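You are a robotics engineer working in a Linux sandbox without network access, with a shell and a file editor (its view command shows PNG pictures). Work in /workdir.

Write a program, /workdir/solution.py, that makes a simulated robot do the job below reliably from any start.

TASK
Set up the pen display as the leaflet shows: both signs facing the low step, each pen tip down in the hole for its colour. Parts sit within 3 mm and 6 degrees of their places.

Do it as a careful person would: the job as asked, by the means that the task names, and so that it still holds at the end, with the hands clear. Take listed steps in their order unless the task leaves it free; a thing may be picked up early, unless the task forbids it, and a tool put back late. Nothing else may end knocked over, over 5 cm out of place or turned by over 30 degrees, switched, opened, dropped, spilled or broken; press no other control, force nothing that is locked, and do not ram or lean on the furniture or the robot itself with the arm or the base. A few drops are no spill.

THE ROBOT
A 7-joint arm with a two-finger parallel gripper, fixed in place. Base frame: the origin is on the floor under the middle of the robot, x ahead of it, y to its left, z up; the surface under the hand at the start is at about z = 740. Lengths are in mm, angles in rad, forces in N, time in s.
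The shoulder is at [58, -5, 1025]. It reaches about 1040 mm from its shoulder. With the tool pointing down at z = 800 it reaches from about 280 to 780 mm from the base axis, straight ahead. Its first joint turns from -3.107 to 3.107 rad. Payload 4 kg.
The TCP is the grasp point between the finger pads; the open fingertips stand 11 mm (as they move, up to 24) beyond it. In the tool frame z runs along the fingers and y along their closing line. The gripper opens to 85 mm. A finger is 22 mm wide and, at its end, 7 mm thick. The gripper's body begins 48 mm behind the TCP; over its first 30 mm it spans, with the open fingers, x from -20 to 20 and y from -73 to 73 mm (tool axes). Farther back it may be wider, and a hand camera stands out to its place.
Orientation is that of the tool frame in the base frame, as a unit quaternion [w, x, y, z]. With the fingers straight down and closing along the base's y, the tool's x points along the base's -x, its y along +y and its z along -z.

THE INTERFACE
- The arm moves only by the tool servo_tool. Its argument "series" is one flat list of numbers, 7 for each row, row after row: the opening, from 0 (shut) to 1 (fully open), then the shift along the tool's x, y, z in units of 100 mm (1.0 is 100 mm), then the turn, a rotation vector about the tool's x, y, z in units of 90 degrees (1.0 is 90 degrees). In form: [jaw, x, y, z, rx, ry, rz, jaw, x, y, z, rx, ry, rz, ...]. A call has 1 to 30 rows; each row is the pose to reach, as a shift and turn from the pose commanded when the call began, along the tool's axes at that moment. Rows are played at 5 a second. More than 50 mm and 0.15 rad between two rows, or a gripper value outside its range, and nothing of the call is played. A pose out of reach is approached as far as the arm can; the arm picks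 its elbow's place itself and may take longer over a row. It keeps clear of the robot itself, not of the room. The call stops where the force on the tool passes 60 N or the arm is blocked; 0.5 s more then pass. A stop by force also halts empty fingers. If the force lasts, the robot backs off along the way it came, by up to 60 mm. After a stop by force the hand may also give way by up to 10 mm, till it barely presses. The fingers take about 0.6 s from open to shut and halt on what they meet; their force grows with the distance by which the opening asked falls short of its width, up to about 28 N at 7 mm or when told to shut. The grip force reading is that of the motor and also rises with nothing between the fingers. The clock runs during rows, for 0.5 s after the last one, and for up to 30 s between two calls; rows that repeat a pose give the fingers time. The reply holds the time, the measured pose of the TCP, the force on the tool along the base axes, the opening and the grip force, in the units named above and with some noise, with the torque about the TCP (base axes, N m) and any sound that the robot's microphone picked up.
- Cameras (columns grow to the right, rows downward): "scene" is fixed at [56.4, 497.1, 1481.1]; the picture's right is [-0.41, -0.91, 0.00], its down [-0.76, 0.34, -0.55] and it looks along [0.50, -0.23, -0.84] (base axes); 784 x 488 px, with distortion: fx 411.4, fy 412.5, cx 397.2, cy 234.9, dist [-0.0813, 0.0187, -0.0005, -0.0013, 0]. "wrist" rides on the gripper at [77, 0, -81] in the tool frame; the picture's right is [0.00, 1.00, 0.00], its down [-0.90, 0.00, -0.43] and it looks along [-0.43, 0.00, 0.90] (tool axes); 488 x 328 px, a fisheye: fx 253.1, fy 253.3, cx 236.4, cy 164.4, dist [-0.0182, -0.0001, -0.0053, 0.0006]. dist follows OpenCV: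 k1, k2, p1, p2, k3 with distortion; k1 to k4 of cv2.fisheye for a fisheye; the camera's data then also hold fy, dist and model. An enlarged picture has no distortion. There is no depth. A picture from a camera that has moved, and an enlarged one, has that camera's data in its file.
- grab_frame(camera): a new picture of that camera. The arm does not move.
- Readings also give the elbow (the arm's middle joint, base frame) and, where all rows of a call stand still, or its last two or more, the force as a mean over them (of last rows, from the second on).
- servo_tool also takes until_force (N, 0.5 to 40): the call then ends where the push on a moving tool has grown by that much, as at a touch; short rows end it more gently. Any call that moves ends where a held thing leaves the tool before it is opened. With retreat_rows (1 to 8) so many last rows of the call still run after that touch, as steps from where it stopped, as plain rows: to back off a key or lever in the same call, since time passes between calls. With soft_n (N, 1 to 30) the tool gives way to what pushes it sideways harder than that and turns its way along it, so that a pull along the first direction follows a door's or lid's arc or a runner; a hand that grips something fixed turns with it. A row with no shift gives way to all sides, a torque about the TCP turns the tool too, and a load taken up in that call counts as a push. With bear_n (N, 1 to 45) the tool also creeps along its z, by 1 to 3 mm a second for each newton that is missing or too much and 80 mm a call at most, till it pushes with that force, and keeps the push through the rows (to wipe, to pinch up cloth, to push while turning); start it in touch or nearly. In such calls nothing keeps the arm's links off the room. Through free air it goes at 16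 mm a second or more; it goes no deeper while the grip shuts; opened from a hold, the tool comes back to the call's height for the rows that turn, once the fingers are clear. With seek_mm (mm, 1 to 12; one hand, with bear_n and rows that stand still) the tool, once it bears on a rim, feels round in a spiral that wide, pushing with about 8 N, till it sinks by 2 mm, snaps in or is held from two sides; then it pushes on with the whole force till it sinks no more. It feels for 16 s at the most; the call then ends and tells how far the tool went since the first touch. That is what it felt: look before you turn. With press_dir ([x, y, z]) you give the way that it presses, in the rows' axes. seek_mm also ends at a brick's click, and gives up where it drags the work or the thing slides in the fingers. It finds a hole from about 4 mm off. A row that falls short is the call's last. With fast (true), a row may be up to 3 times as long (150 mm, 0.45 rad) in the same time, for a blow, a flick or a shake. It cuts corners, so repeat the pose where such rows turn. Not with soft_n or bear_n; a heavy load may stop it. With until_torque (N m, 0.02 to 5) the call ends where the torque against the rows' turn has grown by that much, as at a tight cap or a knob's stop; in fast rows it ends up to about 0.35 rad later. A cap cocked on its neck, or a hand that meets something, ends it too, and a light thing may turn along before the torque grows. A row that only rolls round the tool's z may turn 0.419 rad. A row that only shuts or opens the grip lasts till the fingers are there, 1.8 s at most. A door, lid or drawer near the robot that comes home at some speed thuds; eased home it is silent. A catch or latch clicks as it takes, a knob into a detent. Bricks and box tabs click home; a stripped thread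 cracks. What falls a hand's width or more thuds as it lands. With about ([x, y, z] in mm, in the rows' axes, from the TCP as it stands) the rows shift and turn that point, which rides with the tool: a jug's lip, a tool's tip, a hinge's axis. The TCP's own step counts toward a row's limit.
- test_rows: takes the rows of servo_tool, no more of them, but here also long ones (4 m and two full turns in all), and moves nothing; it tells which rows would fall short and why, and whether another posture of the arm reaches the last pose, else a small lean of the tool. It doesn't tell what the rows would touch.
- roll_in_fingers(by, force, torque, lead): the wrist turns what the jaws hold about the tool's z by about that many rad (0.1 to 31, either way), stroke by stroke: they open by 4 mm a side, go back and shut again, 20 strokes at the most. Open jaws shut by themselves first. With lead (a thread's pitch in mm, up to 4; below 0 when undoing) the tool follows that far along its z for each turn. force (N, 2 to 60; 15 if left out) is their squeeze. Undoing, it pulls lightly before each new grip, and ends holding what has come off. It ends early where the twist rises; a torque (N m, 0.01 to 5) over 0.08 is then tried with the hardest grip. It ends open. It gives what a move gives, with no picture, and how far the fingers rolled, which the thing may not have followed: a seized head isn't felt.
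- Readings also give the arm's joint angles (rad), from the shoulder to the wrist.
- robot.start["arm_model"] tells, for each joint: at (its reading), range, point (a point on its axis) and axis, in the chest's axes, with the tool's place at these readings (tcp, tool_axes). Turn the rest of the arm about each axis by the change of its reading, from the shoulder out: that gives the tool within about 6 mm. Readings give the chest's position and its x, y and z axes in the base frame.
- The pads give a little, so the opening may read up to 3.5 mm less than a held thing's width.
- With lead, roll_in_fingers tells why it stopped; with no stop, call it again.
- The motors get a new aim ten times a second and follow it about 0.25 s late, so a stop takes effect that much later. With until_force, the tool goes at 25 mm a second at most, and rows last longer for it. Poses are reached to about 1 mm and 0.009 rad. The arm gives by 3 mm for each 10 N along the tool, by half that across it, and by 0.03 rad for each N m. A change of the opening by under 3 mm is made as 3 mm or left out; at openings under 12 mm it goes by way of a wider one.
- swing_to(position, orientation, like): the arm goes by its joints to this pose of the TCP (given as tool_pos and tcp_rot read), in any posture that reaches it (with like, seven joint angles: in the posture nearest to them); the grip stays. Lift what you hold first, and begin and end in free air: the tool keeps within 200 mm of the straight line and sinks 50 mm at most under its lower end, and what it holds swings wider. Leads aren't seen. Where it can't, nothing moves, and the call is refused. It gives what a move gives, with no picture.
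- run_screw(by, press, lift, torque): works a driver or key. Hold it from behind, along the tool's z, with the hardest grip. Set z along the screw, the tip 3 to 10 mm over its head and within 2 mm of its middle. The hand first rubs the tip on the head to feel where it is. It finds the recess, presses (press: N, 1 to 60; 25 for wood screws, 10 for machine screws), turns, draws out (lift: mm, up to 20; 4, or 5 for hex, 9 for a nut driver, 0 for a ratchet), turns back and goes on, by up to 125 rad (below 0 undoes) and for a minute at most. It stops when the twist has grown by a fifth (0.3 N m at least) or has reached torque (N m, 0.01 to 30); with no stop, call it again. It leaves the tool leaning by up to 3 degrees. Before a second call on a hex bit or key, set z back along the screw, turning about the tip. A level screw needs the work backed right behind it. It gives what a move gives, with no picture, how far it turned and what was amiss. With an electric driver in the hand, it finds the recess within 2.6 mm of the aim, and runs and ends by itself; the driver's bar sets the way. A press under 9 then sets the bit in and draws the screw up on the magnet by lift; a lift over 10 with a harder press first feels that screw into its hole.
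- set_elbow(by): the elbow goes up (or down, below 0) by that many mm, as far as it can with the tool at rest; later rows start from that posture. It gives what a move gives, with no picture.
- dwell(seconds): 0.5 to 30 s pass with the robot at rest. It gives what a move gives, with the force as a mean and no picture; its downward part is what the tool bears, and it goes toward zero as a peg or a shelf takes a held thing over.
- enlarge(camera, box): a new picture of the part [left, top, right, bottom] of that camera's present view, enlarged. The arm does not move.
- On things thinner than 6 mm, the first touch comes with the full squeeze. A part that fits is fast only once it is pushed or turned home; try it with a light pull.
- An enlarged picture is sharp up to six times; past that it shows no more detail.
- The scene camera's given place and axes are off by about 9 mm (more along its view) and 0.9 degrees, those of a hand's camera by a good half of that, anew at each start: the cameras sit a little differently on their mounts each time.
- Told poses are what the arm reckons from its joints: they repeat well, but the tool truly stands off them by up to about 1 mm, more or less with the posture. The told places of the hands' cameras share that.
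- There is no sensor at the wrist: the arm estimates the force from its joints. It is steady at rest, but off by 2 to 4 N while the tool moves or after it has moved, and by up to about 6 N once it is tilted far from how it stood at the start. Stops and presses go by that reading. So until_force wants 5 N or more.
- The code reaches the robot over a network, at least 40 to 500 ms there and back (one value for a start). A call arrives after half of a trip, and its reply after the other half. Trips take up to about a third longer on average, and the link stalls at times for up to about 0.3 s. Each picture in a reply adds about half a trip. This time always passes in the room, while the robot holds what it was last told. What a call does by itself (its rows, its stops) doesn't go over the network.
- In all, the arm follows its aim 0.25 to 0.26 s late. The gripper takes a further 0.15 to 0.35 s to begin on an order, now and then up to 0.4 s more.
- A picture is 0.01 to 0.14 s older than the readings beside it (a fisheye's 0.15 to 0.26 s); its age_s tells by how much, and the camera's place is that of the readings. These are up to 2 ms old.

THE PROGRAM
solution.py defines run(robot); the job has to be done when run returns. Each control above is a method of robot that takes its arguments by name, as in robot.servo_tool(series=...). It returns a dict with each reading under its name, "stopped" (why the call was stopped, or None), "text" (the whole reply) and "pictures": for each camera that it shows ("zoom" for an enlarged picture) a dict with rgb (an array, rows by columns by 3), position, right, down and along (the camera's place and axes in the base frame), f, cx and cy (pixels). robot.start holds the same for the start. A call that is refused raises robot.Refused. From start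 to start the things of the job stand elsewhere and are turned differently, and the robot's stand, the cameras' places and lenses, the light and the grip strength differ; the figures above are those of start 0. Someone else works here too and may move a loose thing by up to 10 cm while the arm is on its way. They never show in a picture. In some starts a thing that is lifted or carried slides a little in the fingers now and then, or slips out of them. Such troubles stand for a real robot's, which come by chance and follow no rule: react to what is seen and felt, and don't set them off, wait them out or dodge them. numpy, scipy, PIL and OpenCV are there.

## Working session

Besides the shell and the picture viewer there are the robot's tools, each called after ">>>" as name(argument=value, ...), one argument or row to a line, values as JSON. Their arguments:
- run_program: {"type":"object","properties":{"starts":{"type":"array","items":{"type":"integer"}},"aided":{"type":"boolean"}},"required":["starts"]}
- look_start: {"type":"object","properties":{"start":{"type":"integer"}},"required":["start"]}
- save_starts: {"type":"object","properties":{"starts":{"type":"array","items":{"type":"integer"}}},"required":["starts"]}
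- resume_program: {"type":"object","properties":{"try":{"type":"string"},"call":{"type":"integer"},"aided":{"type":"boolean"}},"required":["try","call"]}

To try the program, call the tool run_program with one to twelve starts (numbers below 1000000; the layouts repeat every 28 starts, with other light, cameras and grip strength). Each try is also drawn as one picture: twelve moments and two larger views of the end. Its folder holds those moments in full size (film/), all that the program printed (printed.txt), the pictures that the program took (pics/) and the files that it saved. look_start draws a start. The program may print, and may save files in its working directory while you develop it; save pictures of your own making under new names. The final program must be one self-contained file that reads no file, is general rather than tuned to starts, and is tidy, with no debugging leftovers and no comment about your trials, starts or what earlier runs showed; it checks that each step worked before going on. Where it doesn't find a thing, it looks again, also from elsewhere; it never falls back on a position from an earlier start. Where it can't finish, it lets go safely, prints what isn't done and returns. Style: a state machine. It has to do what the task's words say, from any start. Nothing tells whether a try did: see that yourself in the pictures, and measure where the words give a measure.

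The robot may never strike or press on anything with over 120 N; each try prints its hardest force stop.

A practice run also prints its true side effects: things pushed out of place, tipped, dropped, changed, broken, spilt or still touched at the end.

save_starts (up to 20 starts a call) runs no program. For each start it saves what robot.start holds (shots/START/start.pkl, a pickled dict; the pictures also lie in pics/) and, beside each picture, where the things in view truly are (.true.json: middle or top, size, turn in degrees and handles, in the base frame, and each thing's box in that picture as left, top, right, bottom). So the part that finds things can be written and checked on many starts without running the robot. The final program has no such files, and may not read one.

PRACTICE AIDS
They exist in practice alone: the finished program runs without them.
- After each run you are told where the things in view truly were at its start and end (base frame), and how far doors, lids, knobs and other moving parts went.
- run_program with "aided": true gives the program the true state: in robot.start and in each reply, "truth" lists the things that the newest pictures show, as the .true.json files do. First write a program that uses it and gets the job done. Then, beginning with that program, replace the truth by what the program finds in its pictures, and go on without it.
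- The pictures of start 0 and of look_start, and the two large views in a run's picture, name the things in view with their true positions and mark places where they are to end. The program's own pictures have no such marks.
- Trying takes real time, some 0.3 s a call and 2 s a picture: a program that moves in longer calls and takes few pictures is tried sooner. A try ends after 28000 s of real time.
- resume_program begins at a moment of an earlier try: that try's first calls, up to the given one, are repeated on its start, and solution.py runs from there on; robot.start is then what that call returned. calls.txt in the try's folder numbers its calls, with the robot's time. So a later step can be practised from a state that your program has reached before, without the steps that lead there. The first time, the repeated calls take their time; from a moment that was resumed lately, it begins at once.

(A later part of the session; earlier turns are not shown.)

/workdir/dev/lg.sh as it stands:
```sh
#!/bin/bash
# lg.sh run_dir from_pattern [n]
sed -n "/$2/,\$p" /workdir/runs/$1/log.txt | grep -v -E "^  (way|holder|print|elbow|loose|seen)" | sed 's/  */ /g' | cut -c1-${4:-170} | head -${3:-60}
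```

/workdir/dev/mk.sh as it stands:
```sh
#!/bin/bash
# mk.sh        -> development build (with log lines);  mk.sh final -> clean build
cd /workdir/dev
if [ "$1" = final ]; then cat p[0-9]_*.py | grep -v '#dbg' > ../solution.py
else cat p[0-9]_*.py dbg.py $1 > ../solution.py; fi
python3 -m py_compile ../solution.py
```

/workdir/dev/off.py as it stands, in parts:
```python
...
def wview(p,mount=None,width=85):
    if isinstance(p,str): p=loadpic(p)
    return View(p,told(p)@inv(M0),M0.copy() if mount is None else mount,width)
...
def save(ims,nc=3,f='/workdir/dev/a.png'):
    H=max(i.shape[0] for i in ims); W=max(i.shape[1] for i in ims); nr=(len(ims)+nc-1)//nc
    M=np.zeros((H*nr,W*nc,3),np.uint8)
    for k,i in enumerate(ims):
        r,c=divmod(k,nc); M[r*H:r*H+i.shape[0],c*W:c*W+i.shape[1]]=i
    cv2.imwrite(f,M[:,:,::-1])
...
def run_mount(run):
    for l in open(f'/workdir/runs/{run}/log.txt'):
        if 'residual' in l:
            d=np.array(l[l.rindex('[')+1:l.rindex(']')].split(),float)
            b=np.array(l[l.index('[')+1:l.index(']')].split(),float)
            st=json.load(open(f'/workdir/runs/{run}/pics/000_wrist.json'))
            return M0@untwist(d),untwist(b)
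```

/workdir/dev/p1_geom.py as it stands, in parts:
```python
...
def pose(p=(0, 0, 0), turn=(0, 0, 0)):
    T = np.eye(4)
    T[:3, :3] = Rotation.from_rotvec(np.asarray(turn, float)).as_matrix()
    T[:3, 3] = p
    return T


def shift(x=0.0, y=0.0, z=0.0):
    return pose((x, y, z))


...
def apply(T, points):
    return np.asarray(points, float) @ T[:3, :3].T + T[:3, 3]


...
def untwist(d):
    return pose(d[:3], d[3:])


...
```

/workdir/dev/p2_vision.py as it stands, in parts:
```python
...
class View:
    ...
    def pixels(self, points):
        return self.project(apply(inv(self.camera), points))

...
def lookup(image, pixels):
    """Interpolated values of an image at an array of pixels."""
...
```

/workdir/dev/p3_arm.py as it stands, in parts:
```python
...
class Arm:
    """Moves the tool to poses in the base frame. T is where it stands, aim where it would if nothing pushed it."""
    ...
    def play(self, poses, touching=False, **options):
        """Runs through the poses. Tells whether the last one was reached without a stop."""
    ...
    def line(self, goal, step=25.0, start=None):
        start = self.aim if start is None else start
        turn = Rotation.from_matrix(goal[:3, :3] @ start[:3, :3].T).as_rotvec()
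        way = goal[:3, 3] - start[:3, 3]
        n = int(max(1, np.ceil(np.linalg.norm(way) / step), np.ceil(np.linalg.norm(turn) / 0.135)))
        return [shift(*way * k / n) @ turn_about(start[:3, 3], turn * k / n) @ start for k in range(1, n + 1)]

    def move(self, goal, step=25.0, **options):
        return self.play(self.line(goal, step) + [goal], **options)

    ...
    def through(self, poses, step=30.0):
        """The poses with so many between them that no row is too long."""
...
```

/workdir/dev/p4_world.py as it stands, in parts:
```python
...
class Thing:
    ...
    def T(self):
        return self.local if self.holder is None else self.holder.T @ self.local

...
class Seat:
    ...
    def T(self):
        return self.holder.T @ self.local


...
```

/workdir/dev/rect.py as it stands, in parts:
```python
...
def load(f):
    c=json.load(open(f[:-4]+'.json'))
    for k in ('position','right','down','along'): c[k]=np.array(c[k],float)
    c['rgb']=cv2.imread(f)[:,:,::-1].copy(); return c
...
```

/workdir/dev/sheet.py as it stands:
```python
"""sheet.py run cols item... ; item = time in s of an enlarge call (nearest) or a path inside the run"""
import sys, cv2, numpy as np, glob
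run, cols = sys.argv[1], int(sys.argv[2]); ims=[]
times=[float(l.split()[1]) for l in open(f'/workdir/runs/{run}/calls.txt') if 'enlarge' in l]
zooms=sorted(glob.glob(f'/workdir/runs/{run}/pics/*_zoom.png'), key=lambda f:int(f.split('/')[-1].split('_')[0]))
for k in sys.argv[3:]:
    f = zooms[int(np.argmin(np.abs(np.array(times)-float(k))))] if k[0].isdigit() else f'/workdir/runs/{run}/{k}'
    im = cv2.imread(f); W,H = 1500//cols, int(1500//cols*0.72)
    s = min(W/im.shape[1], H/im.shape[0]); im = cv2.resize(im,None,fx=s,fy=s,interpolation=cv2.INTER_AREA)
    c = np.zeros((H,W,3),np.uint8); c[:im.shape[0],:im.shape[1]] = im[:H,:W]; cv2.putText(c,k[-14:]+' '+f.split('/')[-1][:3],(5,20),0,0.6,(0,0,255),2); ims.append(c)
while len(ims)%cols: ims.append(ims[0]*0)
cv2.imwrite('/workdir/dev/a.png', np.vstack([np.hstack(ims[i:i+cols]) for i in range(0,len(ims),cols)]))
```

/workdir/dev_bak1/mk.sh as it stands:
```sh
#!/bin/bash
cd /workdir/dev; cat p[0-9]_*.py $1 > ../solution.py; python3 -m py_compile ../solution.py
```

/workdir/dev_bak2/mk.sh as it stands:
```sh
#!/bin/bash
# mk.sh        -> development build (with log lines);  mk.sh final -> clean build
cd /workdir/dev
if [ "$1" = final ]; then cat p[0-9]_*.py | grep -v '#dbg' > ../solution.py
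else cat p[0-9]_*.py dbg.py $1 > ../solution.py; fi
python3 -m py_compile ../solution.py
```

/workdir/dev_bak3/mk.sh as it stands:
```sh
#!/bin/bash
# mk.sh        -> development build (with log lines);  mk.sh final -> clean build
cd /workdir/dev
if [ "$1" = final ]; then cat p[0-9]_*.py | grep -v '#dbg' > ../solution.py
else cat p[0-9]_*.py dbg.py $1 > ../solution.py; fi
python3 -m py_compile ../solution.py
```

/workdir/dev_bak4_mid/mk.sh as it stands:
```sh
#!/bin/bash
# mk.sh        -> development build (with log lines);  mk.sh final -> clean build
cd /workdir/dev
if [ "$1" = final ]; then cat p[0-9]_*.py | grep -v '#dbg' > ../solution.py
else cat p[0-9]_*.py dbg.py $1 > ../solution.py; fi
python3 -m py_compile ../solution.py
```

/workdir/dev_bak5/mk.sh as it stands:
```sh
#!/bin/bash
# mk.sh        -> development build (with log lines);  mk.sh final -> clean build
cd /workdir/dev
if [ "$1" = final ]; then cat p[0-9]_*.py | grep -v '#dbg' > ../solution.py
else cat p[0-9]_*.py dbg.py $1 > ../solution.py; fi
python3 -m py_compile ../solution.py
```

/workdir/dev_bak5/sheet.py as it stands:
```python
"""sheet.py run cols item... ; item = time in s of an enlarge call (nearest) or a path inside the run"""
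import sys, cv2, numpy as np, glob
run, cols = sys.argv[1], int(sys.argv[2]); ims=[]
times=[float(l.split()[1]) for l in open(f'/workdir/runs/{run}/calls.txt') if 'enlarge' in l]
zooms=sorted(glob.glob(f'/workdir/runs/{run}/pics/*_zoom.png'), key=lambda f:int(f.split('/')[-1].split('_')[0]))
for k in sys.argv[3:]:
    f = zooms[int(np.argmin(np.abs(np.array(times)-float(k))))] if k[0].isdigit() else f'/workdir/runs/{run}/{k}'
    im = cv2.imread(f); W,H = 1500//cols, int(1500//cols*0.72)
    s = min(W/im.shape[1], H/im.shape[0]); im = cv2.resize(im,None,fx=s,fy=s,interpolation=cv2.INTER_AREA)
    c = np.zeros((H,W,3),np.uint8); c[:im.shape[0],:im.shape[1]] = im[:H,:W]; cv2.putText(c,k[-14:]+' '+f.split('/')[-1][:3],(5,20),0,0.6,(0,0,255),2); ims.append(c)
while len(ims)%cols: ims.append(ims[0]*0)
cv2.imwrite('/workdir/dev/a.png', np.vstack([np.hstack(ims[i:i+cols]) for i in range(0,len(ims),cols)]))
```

View /workdir/dev/a.png

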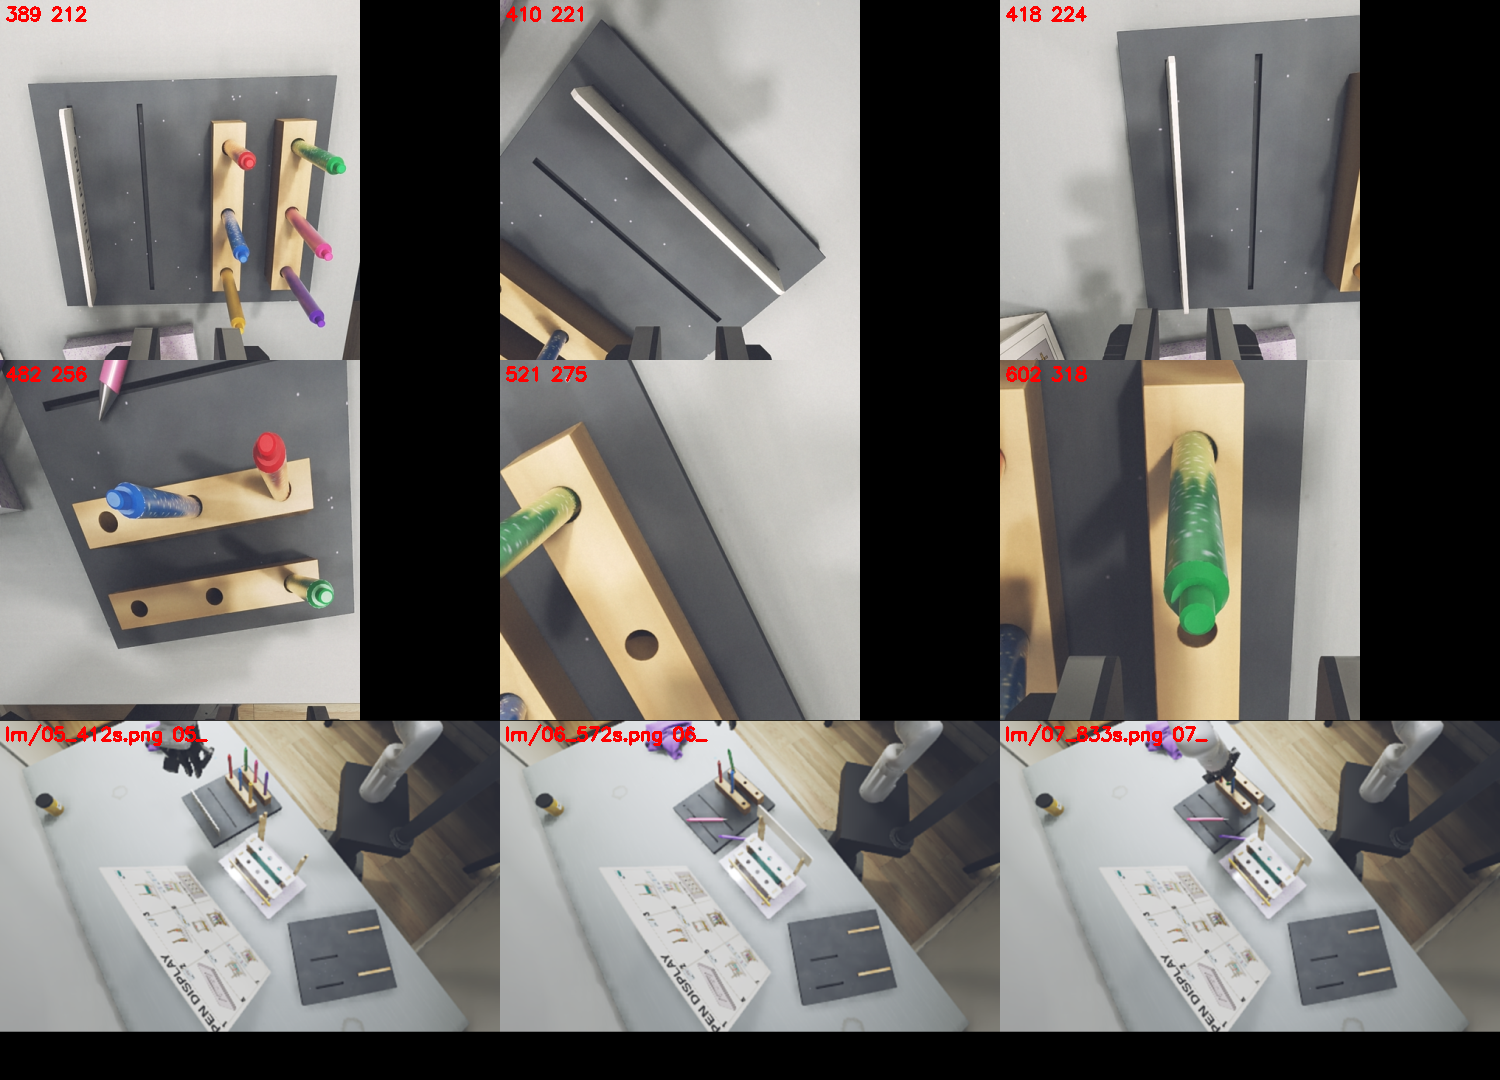

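```bash
cd /workdir/dev && sed -n '/^\[418\] approach header/,/^\[482\]/p' ../runs/026_start101/log.txt | sed 's/  */ /g' | cut -c1-140; awk '$2>415 && $2<483' ../runs/026_start101/calls.txt | tr '\n' ';'; python3 sheet.py 026_start101 3 425 441 445 451 463 470
```

```text
[418] approach header sign
 plan base [ 0. 57. 164. 0. 0. 0.] grasp [-4. 0. 41. 0. 3.142 0. ] 3.4
 way 30.0 level 978
 part [-0.176 0.085 -0.028 -0.001 -0. -0. ] 0.91 96
[425] take header sign
 grip 4.0 [-0.7 4.5 0.6] [-0.066 -1.274 -0.605 0.011 -0.001 0.001]
[432] carry header sign
 way 18.0 level 1038
 part [-0. -0.212 0. 0. 0. -0.002] 0.92 48
 holder base [-0.346 -0.22 -0.236 0. -0.001 0.001] 0.83 733
[445] insert header sign
 holder base [ 0.306 -0.303 0.038 -0. -0. 0.001] 0.86 729
 down [-0.299 -0.323 -0.354 -0.001 -0.001 0.006] [3.173 0.336 2.4 ]
 part [-0. 0.219 0. -0. 0. -0.001] 1.0 52
 seen [-0.3 -0.103 -0.354 -0.001 -0.001 0.004]
[451] release header sign
[456] check header sign
 way 30.0 level 1121
 holder base [-0.318 0.437 0.557 0.001 -0. 0.002] 0.77 973
 holder base [ 0.397 -0.186 0.071 -0. 0. 0. ] 0.9 806
 part [ 0.572 -0.087 -0.184 0.003 0. 0.003] 0.97 473
 settle [ 0.572 -0.087 -0.184 0.003 0. 0.003]
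[470] choose header sign
[470] approach green pen
 plan base [-40. 24. 25.5 0. 0. 3.142] grasp [ 0. 0. 134. 2.221 2.221 0. ] 0.0
 way 30.0 level 1121
 holder pen board [-0.034 -0.081 0.488 -0. 0. 0.003] 0.12 47
TROUBLE the pen board is not where it was 482.2 28.1 None
[482] recover green pen
186 417.0 s servo_tool;187 417.9 s servo_tool;188 418.1 s enlarge;189 422.6 s servo_tool;190 424.9 s servo_tool;191 425.2 s enlarge;192 426.9 s servo_tool;193 429.2 s servo_tool;194 430.9 s servo_tool;195 432.4 s servo_tool;196 437.3 s servo_tool;197 439.1 s servo_tool;198 440.6 s servo_tool;199 440.8 s enlarge;200 441.2 s enlarge;201 444.6 s servo_tool;202 444.9 s enlarge;203 446.7 s servo_tool;204 450.8 s servo_tool;205 451.1 s enlarge;206 453.0 s servo_tool;207 455.5 s servo_tool;208 460.3 s servo_tool;209 461.2 s servo_tool;210 462.7 s servo_tool;211 462.9 s enlarge;212 468.4 s servo_tool;213 470.5 s servo_tool;214 470.7 s enlarge;215 477.1 s servo_tool;216 479.6 s servo_tool;217 482.2 s servo_tool;218 482.4 s enlarge;
```

View /workdir/dev/a.png

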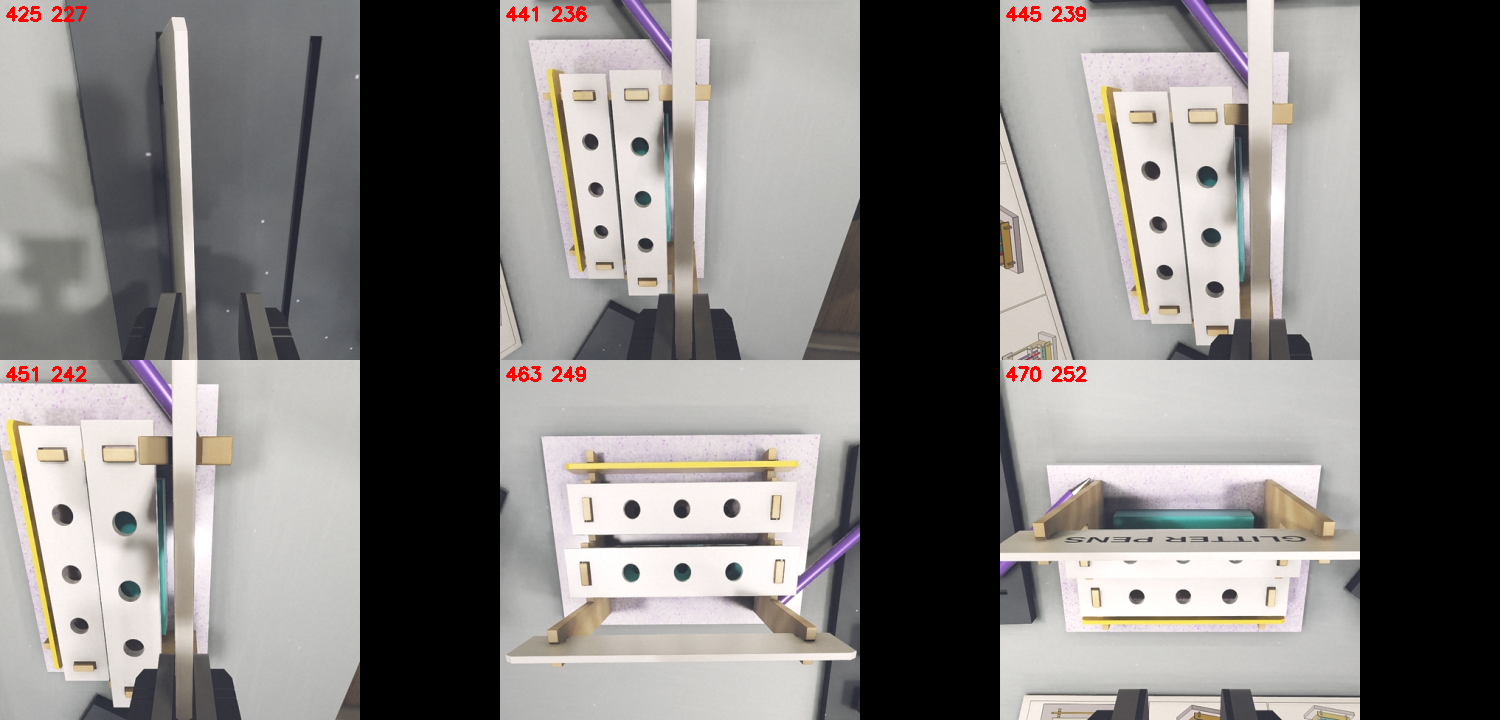

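```bash
cd /workdir/dev && cat > x_run.py <<'E'

def run(robot):
    arm = Arm(robot); arm.jaw = 0.0
    print(arm.force, arm.width)
    for k in range(14):
        arm.play([shift(0, 0, 3) @ arm.aim] * 2)
        print(k, arm.T[:3, 3].round(1), arm.force, arm.reply["wrist_torque"], arm.width)
    robot.grab_frame(camera="scene"); robot.grab_frame(camera="wrist")
E
./mk.sh x_run.py
```

```text
(no output)
```

>>> resume_program(
  try="026_start101",
  call=194,
)

```text
start 101: the program ran to its end; ended at 447 s after 16 calls; force stops 0; side effects: pd header is still touched; picture: runs/027_start101/film.png
truly, at the start (base frame, mm): resin base middle [406.0, 406.0, 752.0], turned 142.0 degrees; stepped side middle [157.0, 691.0, 846.0], turned -70.0 degrees; stepped side middle [182.0, 620.0, 846.0], turned -70.0 degrees; riser block middle [194.0, 546.0, 777.0], turned -163.0 degrees; pen rail middle [27.0, 565.0, 770.0], turned -70.0 degrees; pen rail middle [81.0, 584.0, 770.0], turned -70.0 degrees; header sign middle [636.0, 240.0, 775.0], turned -45.0 degrees; price sign middle [590.0, 194.0, 766.0], turned -45.0 degrees; green click pen middle [533.0, 54.0, 830.0], turned -45.0 degrees; blue click pen middle [533.0, 138.0, 830.0], turned -45.0 degrees; purple click pen middle [449.0, 136.0, 830.0], turned -45.0 degrees; red click pen middle [576.0, 94.0, 830.0], turned -45.0 degrees; gold click pen middle [490.0, 181.0, 830.0], turned -45.0 degrees; pink click pen middle [490.0, 96.0, 830.0], turned -45.0 degrees; stand parts board middle [129.0, 601.0, 753.0], turned -70.0 degrees
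truly, at the end (base frame, mm): resin base middle [406.0, 406.0, 752.0], turned 142.0 degrees; stepped side middle [346.0, 452.0, 852.0], turned 142.0 degrees; stepped side middle [464.0, 359.0, 852.0], turned 142.0 degrees; riser block middle [391.0, 387.0, 777.0], turned 142.0 degrees; pen rail middle [419.0, 423.0, 816.0], turned 142.0 degrees; pen rail middle [391.0, 387.0, 848.0], turned 142.0 degrees; header sign middle [631.0, 236.0, 818.0], turned -45.0 degrees; price sign middle [439.0, 448.0, 784.0], turned 142.0 degrees; green click pen middle [526.0, 48.0, 830.0], turned -45.0 degrees; blue click pen middle [529.0, 134.0, 830.0], turned -45.0 degrees; purple click pen middle [445.0, 132.0, 830.0], turned -45.0 degrees; red click pen middle [570.0, 92.0, 830.0], turned -45.0 degrees; gold click pen middle [486.0, 176.0, 830.0], turned -45.0 degrees; pink click pen middle [483.0, 90.0, 830.0], turned -45.0 degrees; pen and sign board middle [556.0, 160.0, 769.0], turned -45.0 degrees; pen display leaflet middle [548.0, 632.0, 873.0], turned -39.0 degrees
[-0.7  4.5  0.6] 4.0
0 [635.1 232.6 790.6] [-1.6  1.2 -5. ] [-0.2, -0.32, 0.06] 4.0
1 [635.6 233.1 794.3] [-2.1  1.3 -5.8] [-0.08, -0.36, 0.16] 4.0
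2 [636.1 233.7 799.4] [-1.4  0.4 -5.7] [0.24, -0.23, 0.06] 4.0
3 [636.4 233.3 801.8] [-2.2  0.6 -5.9] [0.01, -0.34, -0.03] 4.0
4 [636.5 233.6 805.5] [-1.8  0.5 -6.3] [0.01, -0.37, 0.03] 4.0
5 [636.2 233.6 807.8] [-2.1  1.  -7.3] [-0.01, -0.31, 0.0] 4.0
6 [636.1 233.4 810.9] [-3.5  0.4 -6.8] [-0.09, -0.29, 0.04] 4.0
7 [636.1 233.7 814.8] [-2.8  0.2 -7.2] [0.1, -0.46, 0.03] 4.0
8 [636.  233.4 816.9] [-4.1  0.6 -5.6] [-0.12, -0.54, -0.06] 4.0
9 [636.4 233.3 820.3] [-3.5  0.8 -6.4] [-0.19, -0.43, 0.05] 4.0
10 [636.  233.9 825. ] [-4.   0.9  1.1] [-0.07, -0.71, 0.13] 4.0
11 [636.4 233.7 828.1] [-3.2  1.5 -0.1] [-0.21, -0.6, 0.13] 4.0
12 [636.1 233.6 828.7] [-2.7  1.4 -0.5] [-0.18, -0.45, 0.08] 4.0
13 [636.2 233.9 832.8] [-2.   0.5 -0.7] [-0.19, -0.37, 0.07] 4.0
```

```bash
cd /workdir/dev && cat > x_run.py <<'E'

def run(robot):
    arm = Arm(robot); arm.jaw = 0.0
    print(arm.force, arm.width)
    arm.move(shift(0, 0, 13) @ arm.aim, step=3)
    print(arm.force)
    T = arm.aim
    for k, turn in enumerate([(0.12, 0, 0), (0, 0.1, 0), (0.2, 0, 0), (0, 0, 0.1), (0.25, 0, 0), (0, 0.2, 0)]):
        turn = np.array(turn)
        arm.play(arm.through([T @ pose(turn=turn), T @ pose(turn=-turn), T, T, T]))
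        print(k, arm.T[:3, 3].round(1), arm.force, arm.reply["wrist_torque"], arm.width, arm.reply["stopped"])
        if arm.force[2] > -2.5: break
    robot.grab_frame(camera="scene"); robot.grab_frame(camera="wrist")
E
./mk.sh x_run.py
```

```text
(no output)
```

>>> resume_program(
  try="026_start101",
  call=194,
)

```text
start 101: the program ran to its end; ended at 436 s after 4 calls; force stops 0; side effects: pd header is still touched; picture: runs/028_start101/film.png
truly, at the start (base frame, mm): resin base middle [406.0, 406.0, 752.0], turned 142.0 degrees; stepped side middle [157.0, 691.0, 846.0], turned -70.0 degrees; stepped side middle [182.0, 620.0, 846.0], turned -70.0 degrees; riser block middle [194.0, 546.0, 777.0], turned -163.0 degrees; pen rail middle [27.0, 565.0, 770.0], turned -70.0 degrees; pen rail middle [81.0, 584.0, 770.0], turned -70.0 degrees; header sign middle [636.0, 240.0, 775.0], turned -45.0 degrees; price sign middle [590.0, 194.0, 766.0], turned -45.0 degrees; green click pen middle [533.0, 54.0, 830.0], turned -45.0 degrees; blue click pen middle [533.0, 138.0, 830.0], turned -45.0 degrees; purple click pen middle [449.0, 136.0, 830.0], turned -45.0 degrees; red click pen middle [576.0, 94.0, 830.0], turned -45.0 degrees; gold click pen middle [490.0, 181.0, 830.0], turned -45.0 degrees; pink click pen middle [490.0, 96.0, 830.0], turned -45.0 degrees; stand parts board middle [129.0, 601.0, 753.0], turned -70.0 degrees
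truly, at the end (base frame, mm): resin base middle [406.0, 406.0, 752.0], turned 142.0 degrees; stepped side middle [346.0, 452.0, 852.0], turned 142.0 degrees; stepped side middle [464.0, 359.0, 852.0], turned 142.0 degrees; riser block middle [391.0, 387.0, 777.0], turned 142.0 degrees; pen rail middle [419.0, 423.0, 816.0], turned 142.0 degrees; pen rail middle [391.0, 387.0, 848.0], turned 142.0 degrees; header sign middle [631.0, 235.0, 783.0], turned -45.0 degrees; price sign middle [439.0, 448.0, 784.0], turned 142.0 degrees; green click pen middle [528.0, 51.0, 830.0], turned -45.0 degrees; blue click pen middle [529.0, 136.0, 830.0], turned -45.0 degrees; purple click pen middle [446.0, 134.0, 830.0], turned -45.0 degrees; red click pen middle [567.0, 90.0, 830.0], turned -45.0 degrees; gold click pen middle [486.0, 178.0, 830.0], turned -45.0 degrees; pink click pen middle [486.0, 94.0, 830.0], turned -45.0 degrees; pen and sign board middle [556.0, 161.0, 769.0], turned -45.0 degrees; pen display leaflet middle [548.0, 632.0, 873.0], turned -39.0 degrees
[-0.7  4.5  0.6] 4.0
[-1.7  1.2 -5.9]
0 [636.9 234.2 806.4] [-1.8  0.9  1.2] [-0.31, -0.32, 0.19] 4.0 None
```

```bash
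cd /workdir/dev && ./lg.sh 026_start105 "take blue" 200 150 | grep -v -E "survey|recover|choose|guesses" | head -75;  python3 sheet.py 026_start101 3 911 917 923 712 718 764 770 776 826
```

```text
[436] take blue pen
 grip 11.2 [-0.7 0. 0.8] [ 0.355 0.279 -1.045 -0.001 -0.003 0.003]
[444] carry blue pen
TROUBLE injected slip 450.1 15.2 None
[465] search blue pen
 examine [435.518 75.127 764.91 -1.766 -0.66 -1.831] 0.77 224 True
 examine [437.191 74.475 757.29 -1.231 -0.564 -2.063] 0.72 210 True
 examine [433.442 73.828 763.163 -1.804 -0.676 -1.804] 0.77 224 True
 examine [535.262 168.437 791.056 -0.065 -0.175 -1.479] 0.56 163 True
[526] approach blue pen
 plan parts board [ 0. 128.5 5.5 1.209 -1.209 1.209] grasp [19.282 0. 30. 2.221 0. -2.221] 29.0
 part [ 1.032 0.869 1.577 -0.004 0.004 0. ] 0.85 123
[538] take blue pen
 grip 11.2 [ 0.2 -0.9 1.3] [-0.505 -0.104 0.046 0.003 -0.001 -0. ]
[545] carry blue pen
[565] insert blue pen
[565] follow_holder blue pen
 spot parts board [228.071 488.55 757.434 0. -0. 2.304] 0.94 229
[574] rethink blue pen
[574] carry blue pen
[588] insert blue pen
 down [ 0.625 0.315 0.068 0.004 -0.001 -0. ] [-2.089 0.669 6.3 ]
[591] release blue pen
[595] locate blue pen
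 examine [241.58 500.656 762.674 0.574 -1.494 0.574] 0.77 222 True
[603] search blue pen
 examine [200.413 502.61 870.02 1.007 -2.153 0.546] 0.65 187 True
 examine [241.827 501.116 762.674 0.574 -1.494 0.574] 0.76 220 True
 examine [242.164 501.731 762.674 0.573 -1.494 0.573] 0.75 216 True
 examine [241.105 501.034 762.674 0.578 -1.493 0.578] 0.75 218 True
 examine [241.243 497.642 756.848 0.275 -1.002 0.572] 0.68 195 True
 examine [241.873 500.807 762.674 0.573 -1.494 0.573] 0.75 218 True
 examine [205.696 507.884 866.334 0.946 -2.037 0.562] 0.59 172 True
[689] approach blue pen
 plan base [ 0. 24. 25.5 -0. -0. -1.571] grasp [ 18.452 0. 104.554 2.977 0. -1.003] 14.9
 part [ 0.542 0.422 0.316 0.004 0.016 -0. ] 0.93 98
[700] take blue pen
 grip 11.2 [-2.9 0. 1.7] [ 0.382 -0.104 -0.279 0.008 0. -0.005]
[707] carry blue pen
TROUBLE the fingers are empty 712.3 0.0 stopped in row 20: the held thing left the tool; the commanded pose is now the measured one
[729] search blue pen
TROUBLE it is nowhere to be seen 757.5 16.0 None
[774] search blue pen
TROUBLE it is nowhere to be seen 800.3 22.0 None
[817] approach purple pen
 plan base [40. 24. 25.5 0. 0. 3.142] grasp [ 0. 0. 134. 2.221 2.221 0. ] 0.2
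 part [-2.271 0.299 0.224 0.039 0.037 0. ] 0.87 92
[826] take purple pen
 grip 11.2 [ 0.3 -0.8 1. ] [ 0.511 -0.02 -0.291 -0.003 -0.003 -0.004]
[834] carry purple pen
[844] insert purple pen
 down [-0.685 0.123 1.469 -0.002 0.002 0.007] [ 0.301 -1.019 0.4 ]
[850] release purple pen
[854] check purple pen
 part [ 2.273 -0.776 2.422 0.022 -0.017 -0. ] 0.96 81
 settle [-0. -0. 0. 0. 0. -0.]
[854] approach red pen
 plan base [-40. -22. -6.5 0. 0. 3.142] grasp [ 0. 0. 134. 2.221 2.221 0. ] 0.2
 part [0.622 0.718 0.707 0.038 0.012 0. ] 1.02 107
[861] take red pen
 grip 11.2 [ 1.7 -1.9 0.8] [ 0.104 -0.656 -0.374 0.001 0.003 0.005]
[869] carry red pen
TROUBLE injected slip 873.7 15.2 None
[890] search red pen
 examine [633.727 29.508 766.868 0.016 0.029 -0.877] 0.98 224 True
 settle [-1.622 -1.135 8.955 0.002 0.032 -0. ]
[905] approach red pen
 plan base [-40. -22. -6.5 0. 0. 3.142] grasp [ 0. 0. 134. 2.221 2.221 0. ] 0.2
 part [ 2.289 -1.828 -0.47 -0.025 -0.021 0. ] 1.03 116
[913] take red pen
 grip 11.2 [ 0.9 -0.3 0.6] [-0.67 -0.2 -0.494 0. -0.001 0.002]
[920] carry red pen
[931] insert red pen
 felt 9.816688828085148 [-0.6 -0.3 1.8] stopped in row 17: the force o
 down [-0.499 -0.522 9.817 -0.002 0.001 -0.002] [-0.667 0.067 1.8 ]
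```

View /workdir/dev/a.png

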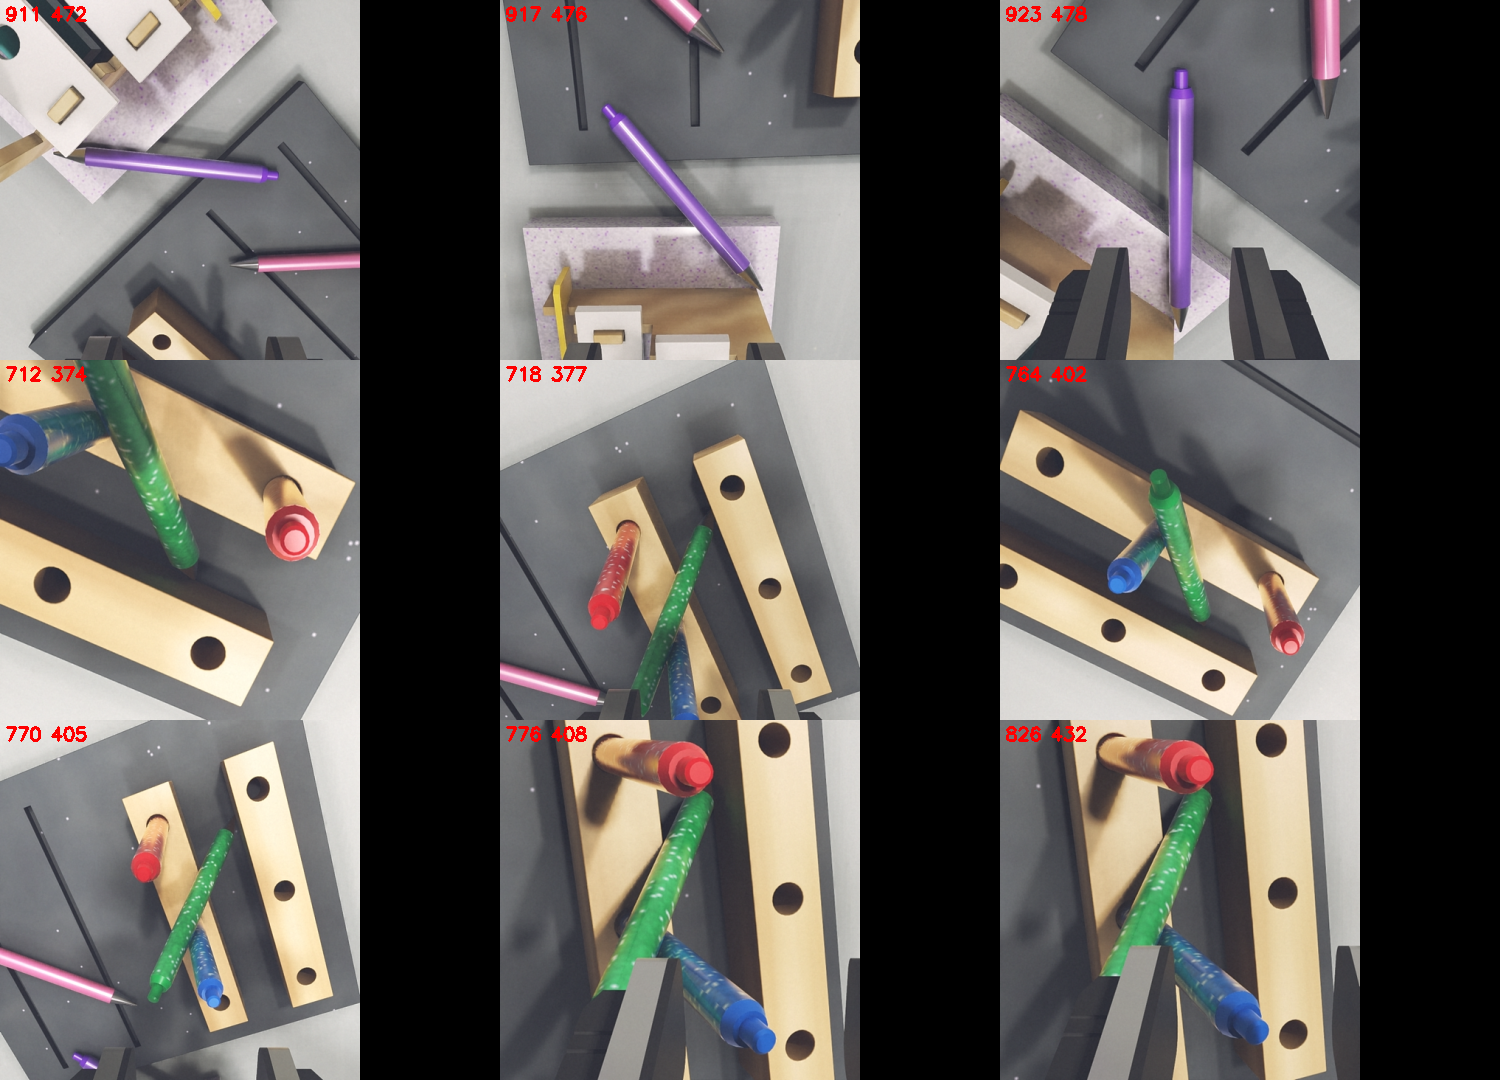

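```bash
cd /workdir/dev && grep -n "travel miss" ../runs/026_start10[15]/log.txt | sed 's/  */ /g' | cut -c1-170 | head -8; grep -B12 -m1 "carry pink" ../runs/026_start101/log.txt | grep -v -E "way|holder" | sed 's/  */ /g' | cut -c1-160; ./lg.sh 026_start105 "take pink" 200 150 | grep -v -E "survey|recover|choose|guesses" | head -48; python3 - <<'E'
import pickle
s=pickle.load(open('/workdir/shots/0/start.pkl','rb')); m=s['arm_model']; print(m['range'], m['point'], m['tcp'])
E
```

```text
../runs/026_start101/log.txt:263: travel miss 38.56267204694241 0.09894783927453588 None [ 0.353 0.995 0.192 0.527 -0.049 2.046 -1.089]
../runs/026_start101/log.txt:265: travel miss 37.35075676714904 0.08484102796937669 None [ 0.342 1.002 0.134 0.522 -0.007 2.054 -1.1 ]
../runs/026_start101/log.txt:504: travel miss 71.5729105514259 0.628718963889405 None [ 0.11 0.862 -0.253 0.532 -0.038 2.051 -0.658]
../runs/026_start101/log.txt:506: travel miss 66.53157036080893 0.5904737099519762 None [ 0.042 0.878 -0.443 0.546 0.063 2.051 -0.728]
../runs/026_start101/log.txt:511: travel miss 58.68854093888582 0.5272912356394748 None [ 0.038 0.862 -0.297 0.572 -0.089 2.054 -0.705]
../runs/026_start101/log.txt:513: travel miss 54.68640592347163 0.49801159694053776 None [-0.021 0.885 -0.48 0.581 0.014 2.053 -0.775]
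../runs/026_start101/log.txt:518: travel miss 50.74042743992416 0.45804933791145286 None [-0.089 0.894 -0.609 0.6 0.058 2.046 -0.824]
../runs/026_start101/log.txt:520: travel miss 47.66075331777675 0.430722961461362 None [-0.093 0.894 -0.572 0.607 0.016 2.049 -0.824]
 loose [0.737, 0.727]
 examine [700.563 269.524 757.335 0.033 -1.096 0.145] 0.74 212 True
 guesses [([704.3, 273.9, 754.1, 0.1, -1.2, 0.2], 0.61, 76)]
 loose [0.84, 0.809]
 examine [701.612 271.586 763.433 0.164 -1.565 0.164] 0.84 244 True
[1470] choose pink pen
[1470] approach pink pen
 plan pen board [ 0. -100. 0. 0. 0. 0.] grasp [20.983 0. 71.076 2.815 0. -1.395] 14.2
 part [-0.003 0.553 0.444 0. 0.003 -0. ] 0.94 105
[1486] take pink pen
 grip 11.2 [ 0.8 1.7 -0.9] [ 0.331 0.567 -1.11 -0.005 -0.003 0. ]
[1494] carry pink pen
[983] take pink pen
 grip 11.2 [ 0.5 -0.9 1.4] [ 0.041 0.454 0.156 0.003 -0.001 0.006]
[991] carry pink pen
TROUBLE injected slip 997.9 15.2 None
[1012] search pink pen
 examine [614.652 315.902 807.289 0.988 -1.906 0.616] 0.74 214 False
 examine [609.414 317.486 830.852 1.058 -1.943 0.585] 0.72 208 True
 examine [627.454 308.318 739.236 0.204 -0.736 0.666] 0.73 211 True
 examine [627.365 313.429 745.174 0.629 -1.35 0.697] 0.77 224 True
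 examine [543.792 213.389 744.314 -0.595 -0.42 -1.974] 0.63 184 True
 examine [613.104 321.384 836.805 1.157 -2.192 0.526] 0.69 200 False
[1084] approach pink pen
 plan base [ 40. -22. -6.5 -0. -0. -1.571] grasp [ 18.452 0. 104.554 2.977 0. -1.003] 14.8
 part [ 0.532 1.311 0.193 0.032 -0.002 -0. ] 1.06 117
[1094] take pink pen
TROUBLE the fingers are empty 1100.2 0.0 None
[1122] locate pink pen
 examine [627.576 315.081 747.471 0.712 -1.471 0.684] 0.89 258 True
[1136] approach pink pen
 plan base [ 40. -22. -6.5 -0. -0. -1.571] grasp [ 20.983 0. 101.076 2.815 0. -1.395] 15.4
 part [-0.228 0.497 0.404 0.004 0.003 -0. ] 1.03 134
[1142] take pink pen
 grip 11.2 [1. 1.5 2.1] [ 0.267 -0.705 -0.29 -0.002 0. 0.002]
[1149] carry pink pen
[1167] insert pink pen
 down [ 0.164 -0.28 2.147 0.002 -0.003 -0. ] [ 0.548 -2.124 0.1 ]
[1172] release pink pen
[1176] check pink pen
 part [-3.036 -0.005 -2.597 0.004 0.035 0. ] 0.74 74
 part [-6.42 -0.098 -4.988 0.002 0.071 -0. ] 0.77 77
 settle [0. 0. 0. 0. 0. 0.]
[1176] inspect 
 inspect price sign [ 0.959 0.694 0.991 0.002 -0.001 0. ] 0.81 314
 inspect header sign [ 0.853 0.128 0.866 0.001 -0.002 0. ] 0.87 419
 inspect green pen [-1.393 -0.099 3.908 -0.021 0.032 0. ] 0.77 130
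 inspect purple pen [ 0.157 4.733 5.58 0.05 -0.007 0. ] 0.83 144
 inspect red pen [ 0.25 1.963 4.686 0.049 -0.025 -0. ] 0.75 129
 inspect gold pen [0.847 1.571 3.38 0.023 0.017 0. ] 0.7 119
 inspect pink pen [ 3.897 5.061 -3.223 0.051 -0.015 0. ] 0.31 49
TROUBLE it has left its place 1189.8 19.2 None
[1206] locate pink pen
 examine [527.547 327.584 747.945 0.007 0.047 -1.007] 0.47 67 True
[1218] search pink pen
 examine [520.15 325.952 755.598 -0.108 0.058 -2.572] 0.36 57 True
 examine [527.731 326.962 755.722 0.007 0.056 -1.002] 0.4 65 True
 examine [466.6 348.249 774.408 0.232 0.664 -2.509] 0.35 38 True
TROUBLE it is nowhere to be seen 1268.3 25.3 None
[1284] search pink pen
[[-3.05433, 3.05433], [-2.19911, 2.19911], [-3.05433, 3.05433], [0.03491, 2.53073], [-3.05433, 3.05433], [-2.04204, 2.04204], [-3.05433, 3.05433]] [[60.0, 0.0, -128.4], [58.3, -5.1, 0.0], [117.3, -31.1, 200.4], [175.1, -45.7, 402.2], [330.2, 75.9, 334.0], [410.6, 135.1, 298.6], [410.6, 135.4, 131.2]] [410.7, 135.5, -10.9]
```

```bash
cd /workdir/dev && cat > t3.py <<'E'
from off import *
mount,_=run_mount('026_start101')
ims=[]
for k,T in ((472,[580.54,307.874,764.201,0.038,-1.52,0.032]),(476,[580.54,307.874,764.201,0.038,-1.52,0.032]),(478,[580.54,307.874,764.201,0.038,-1.52,0.032]),(472,[701.612,271.586,763.433,0.164,-1.565,0.164]),(476,[701.612,271.586,763.433,0.164,-1.565,0.164])):
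    v=wview(f'/workdir/runs/026_start101/pics/{k}_zoom.png',mount,24); T=untwist(np.array(T))
    z,y=np.meshgrid(np.arange(-20,165,0.125),np.arange(-10,10,0.125))
    im=lookup(v.soft,v.pixels(apply(T,np.stack([0*z,y,z],-1)))).astype(np.uint8).copy()
    for t in range(-20,165,10): cv2.line(im,((t+20)*8,0),((t+20)*8,14),(255,0,0),1); cv2.putText(im,str(t),((t+20)*8,26),0,0.4,(255,0,0),1)
    ims.append(im)
save(ims,1)
E
python3 t3.py
```

```text
(no output)
```

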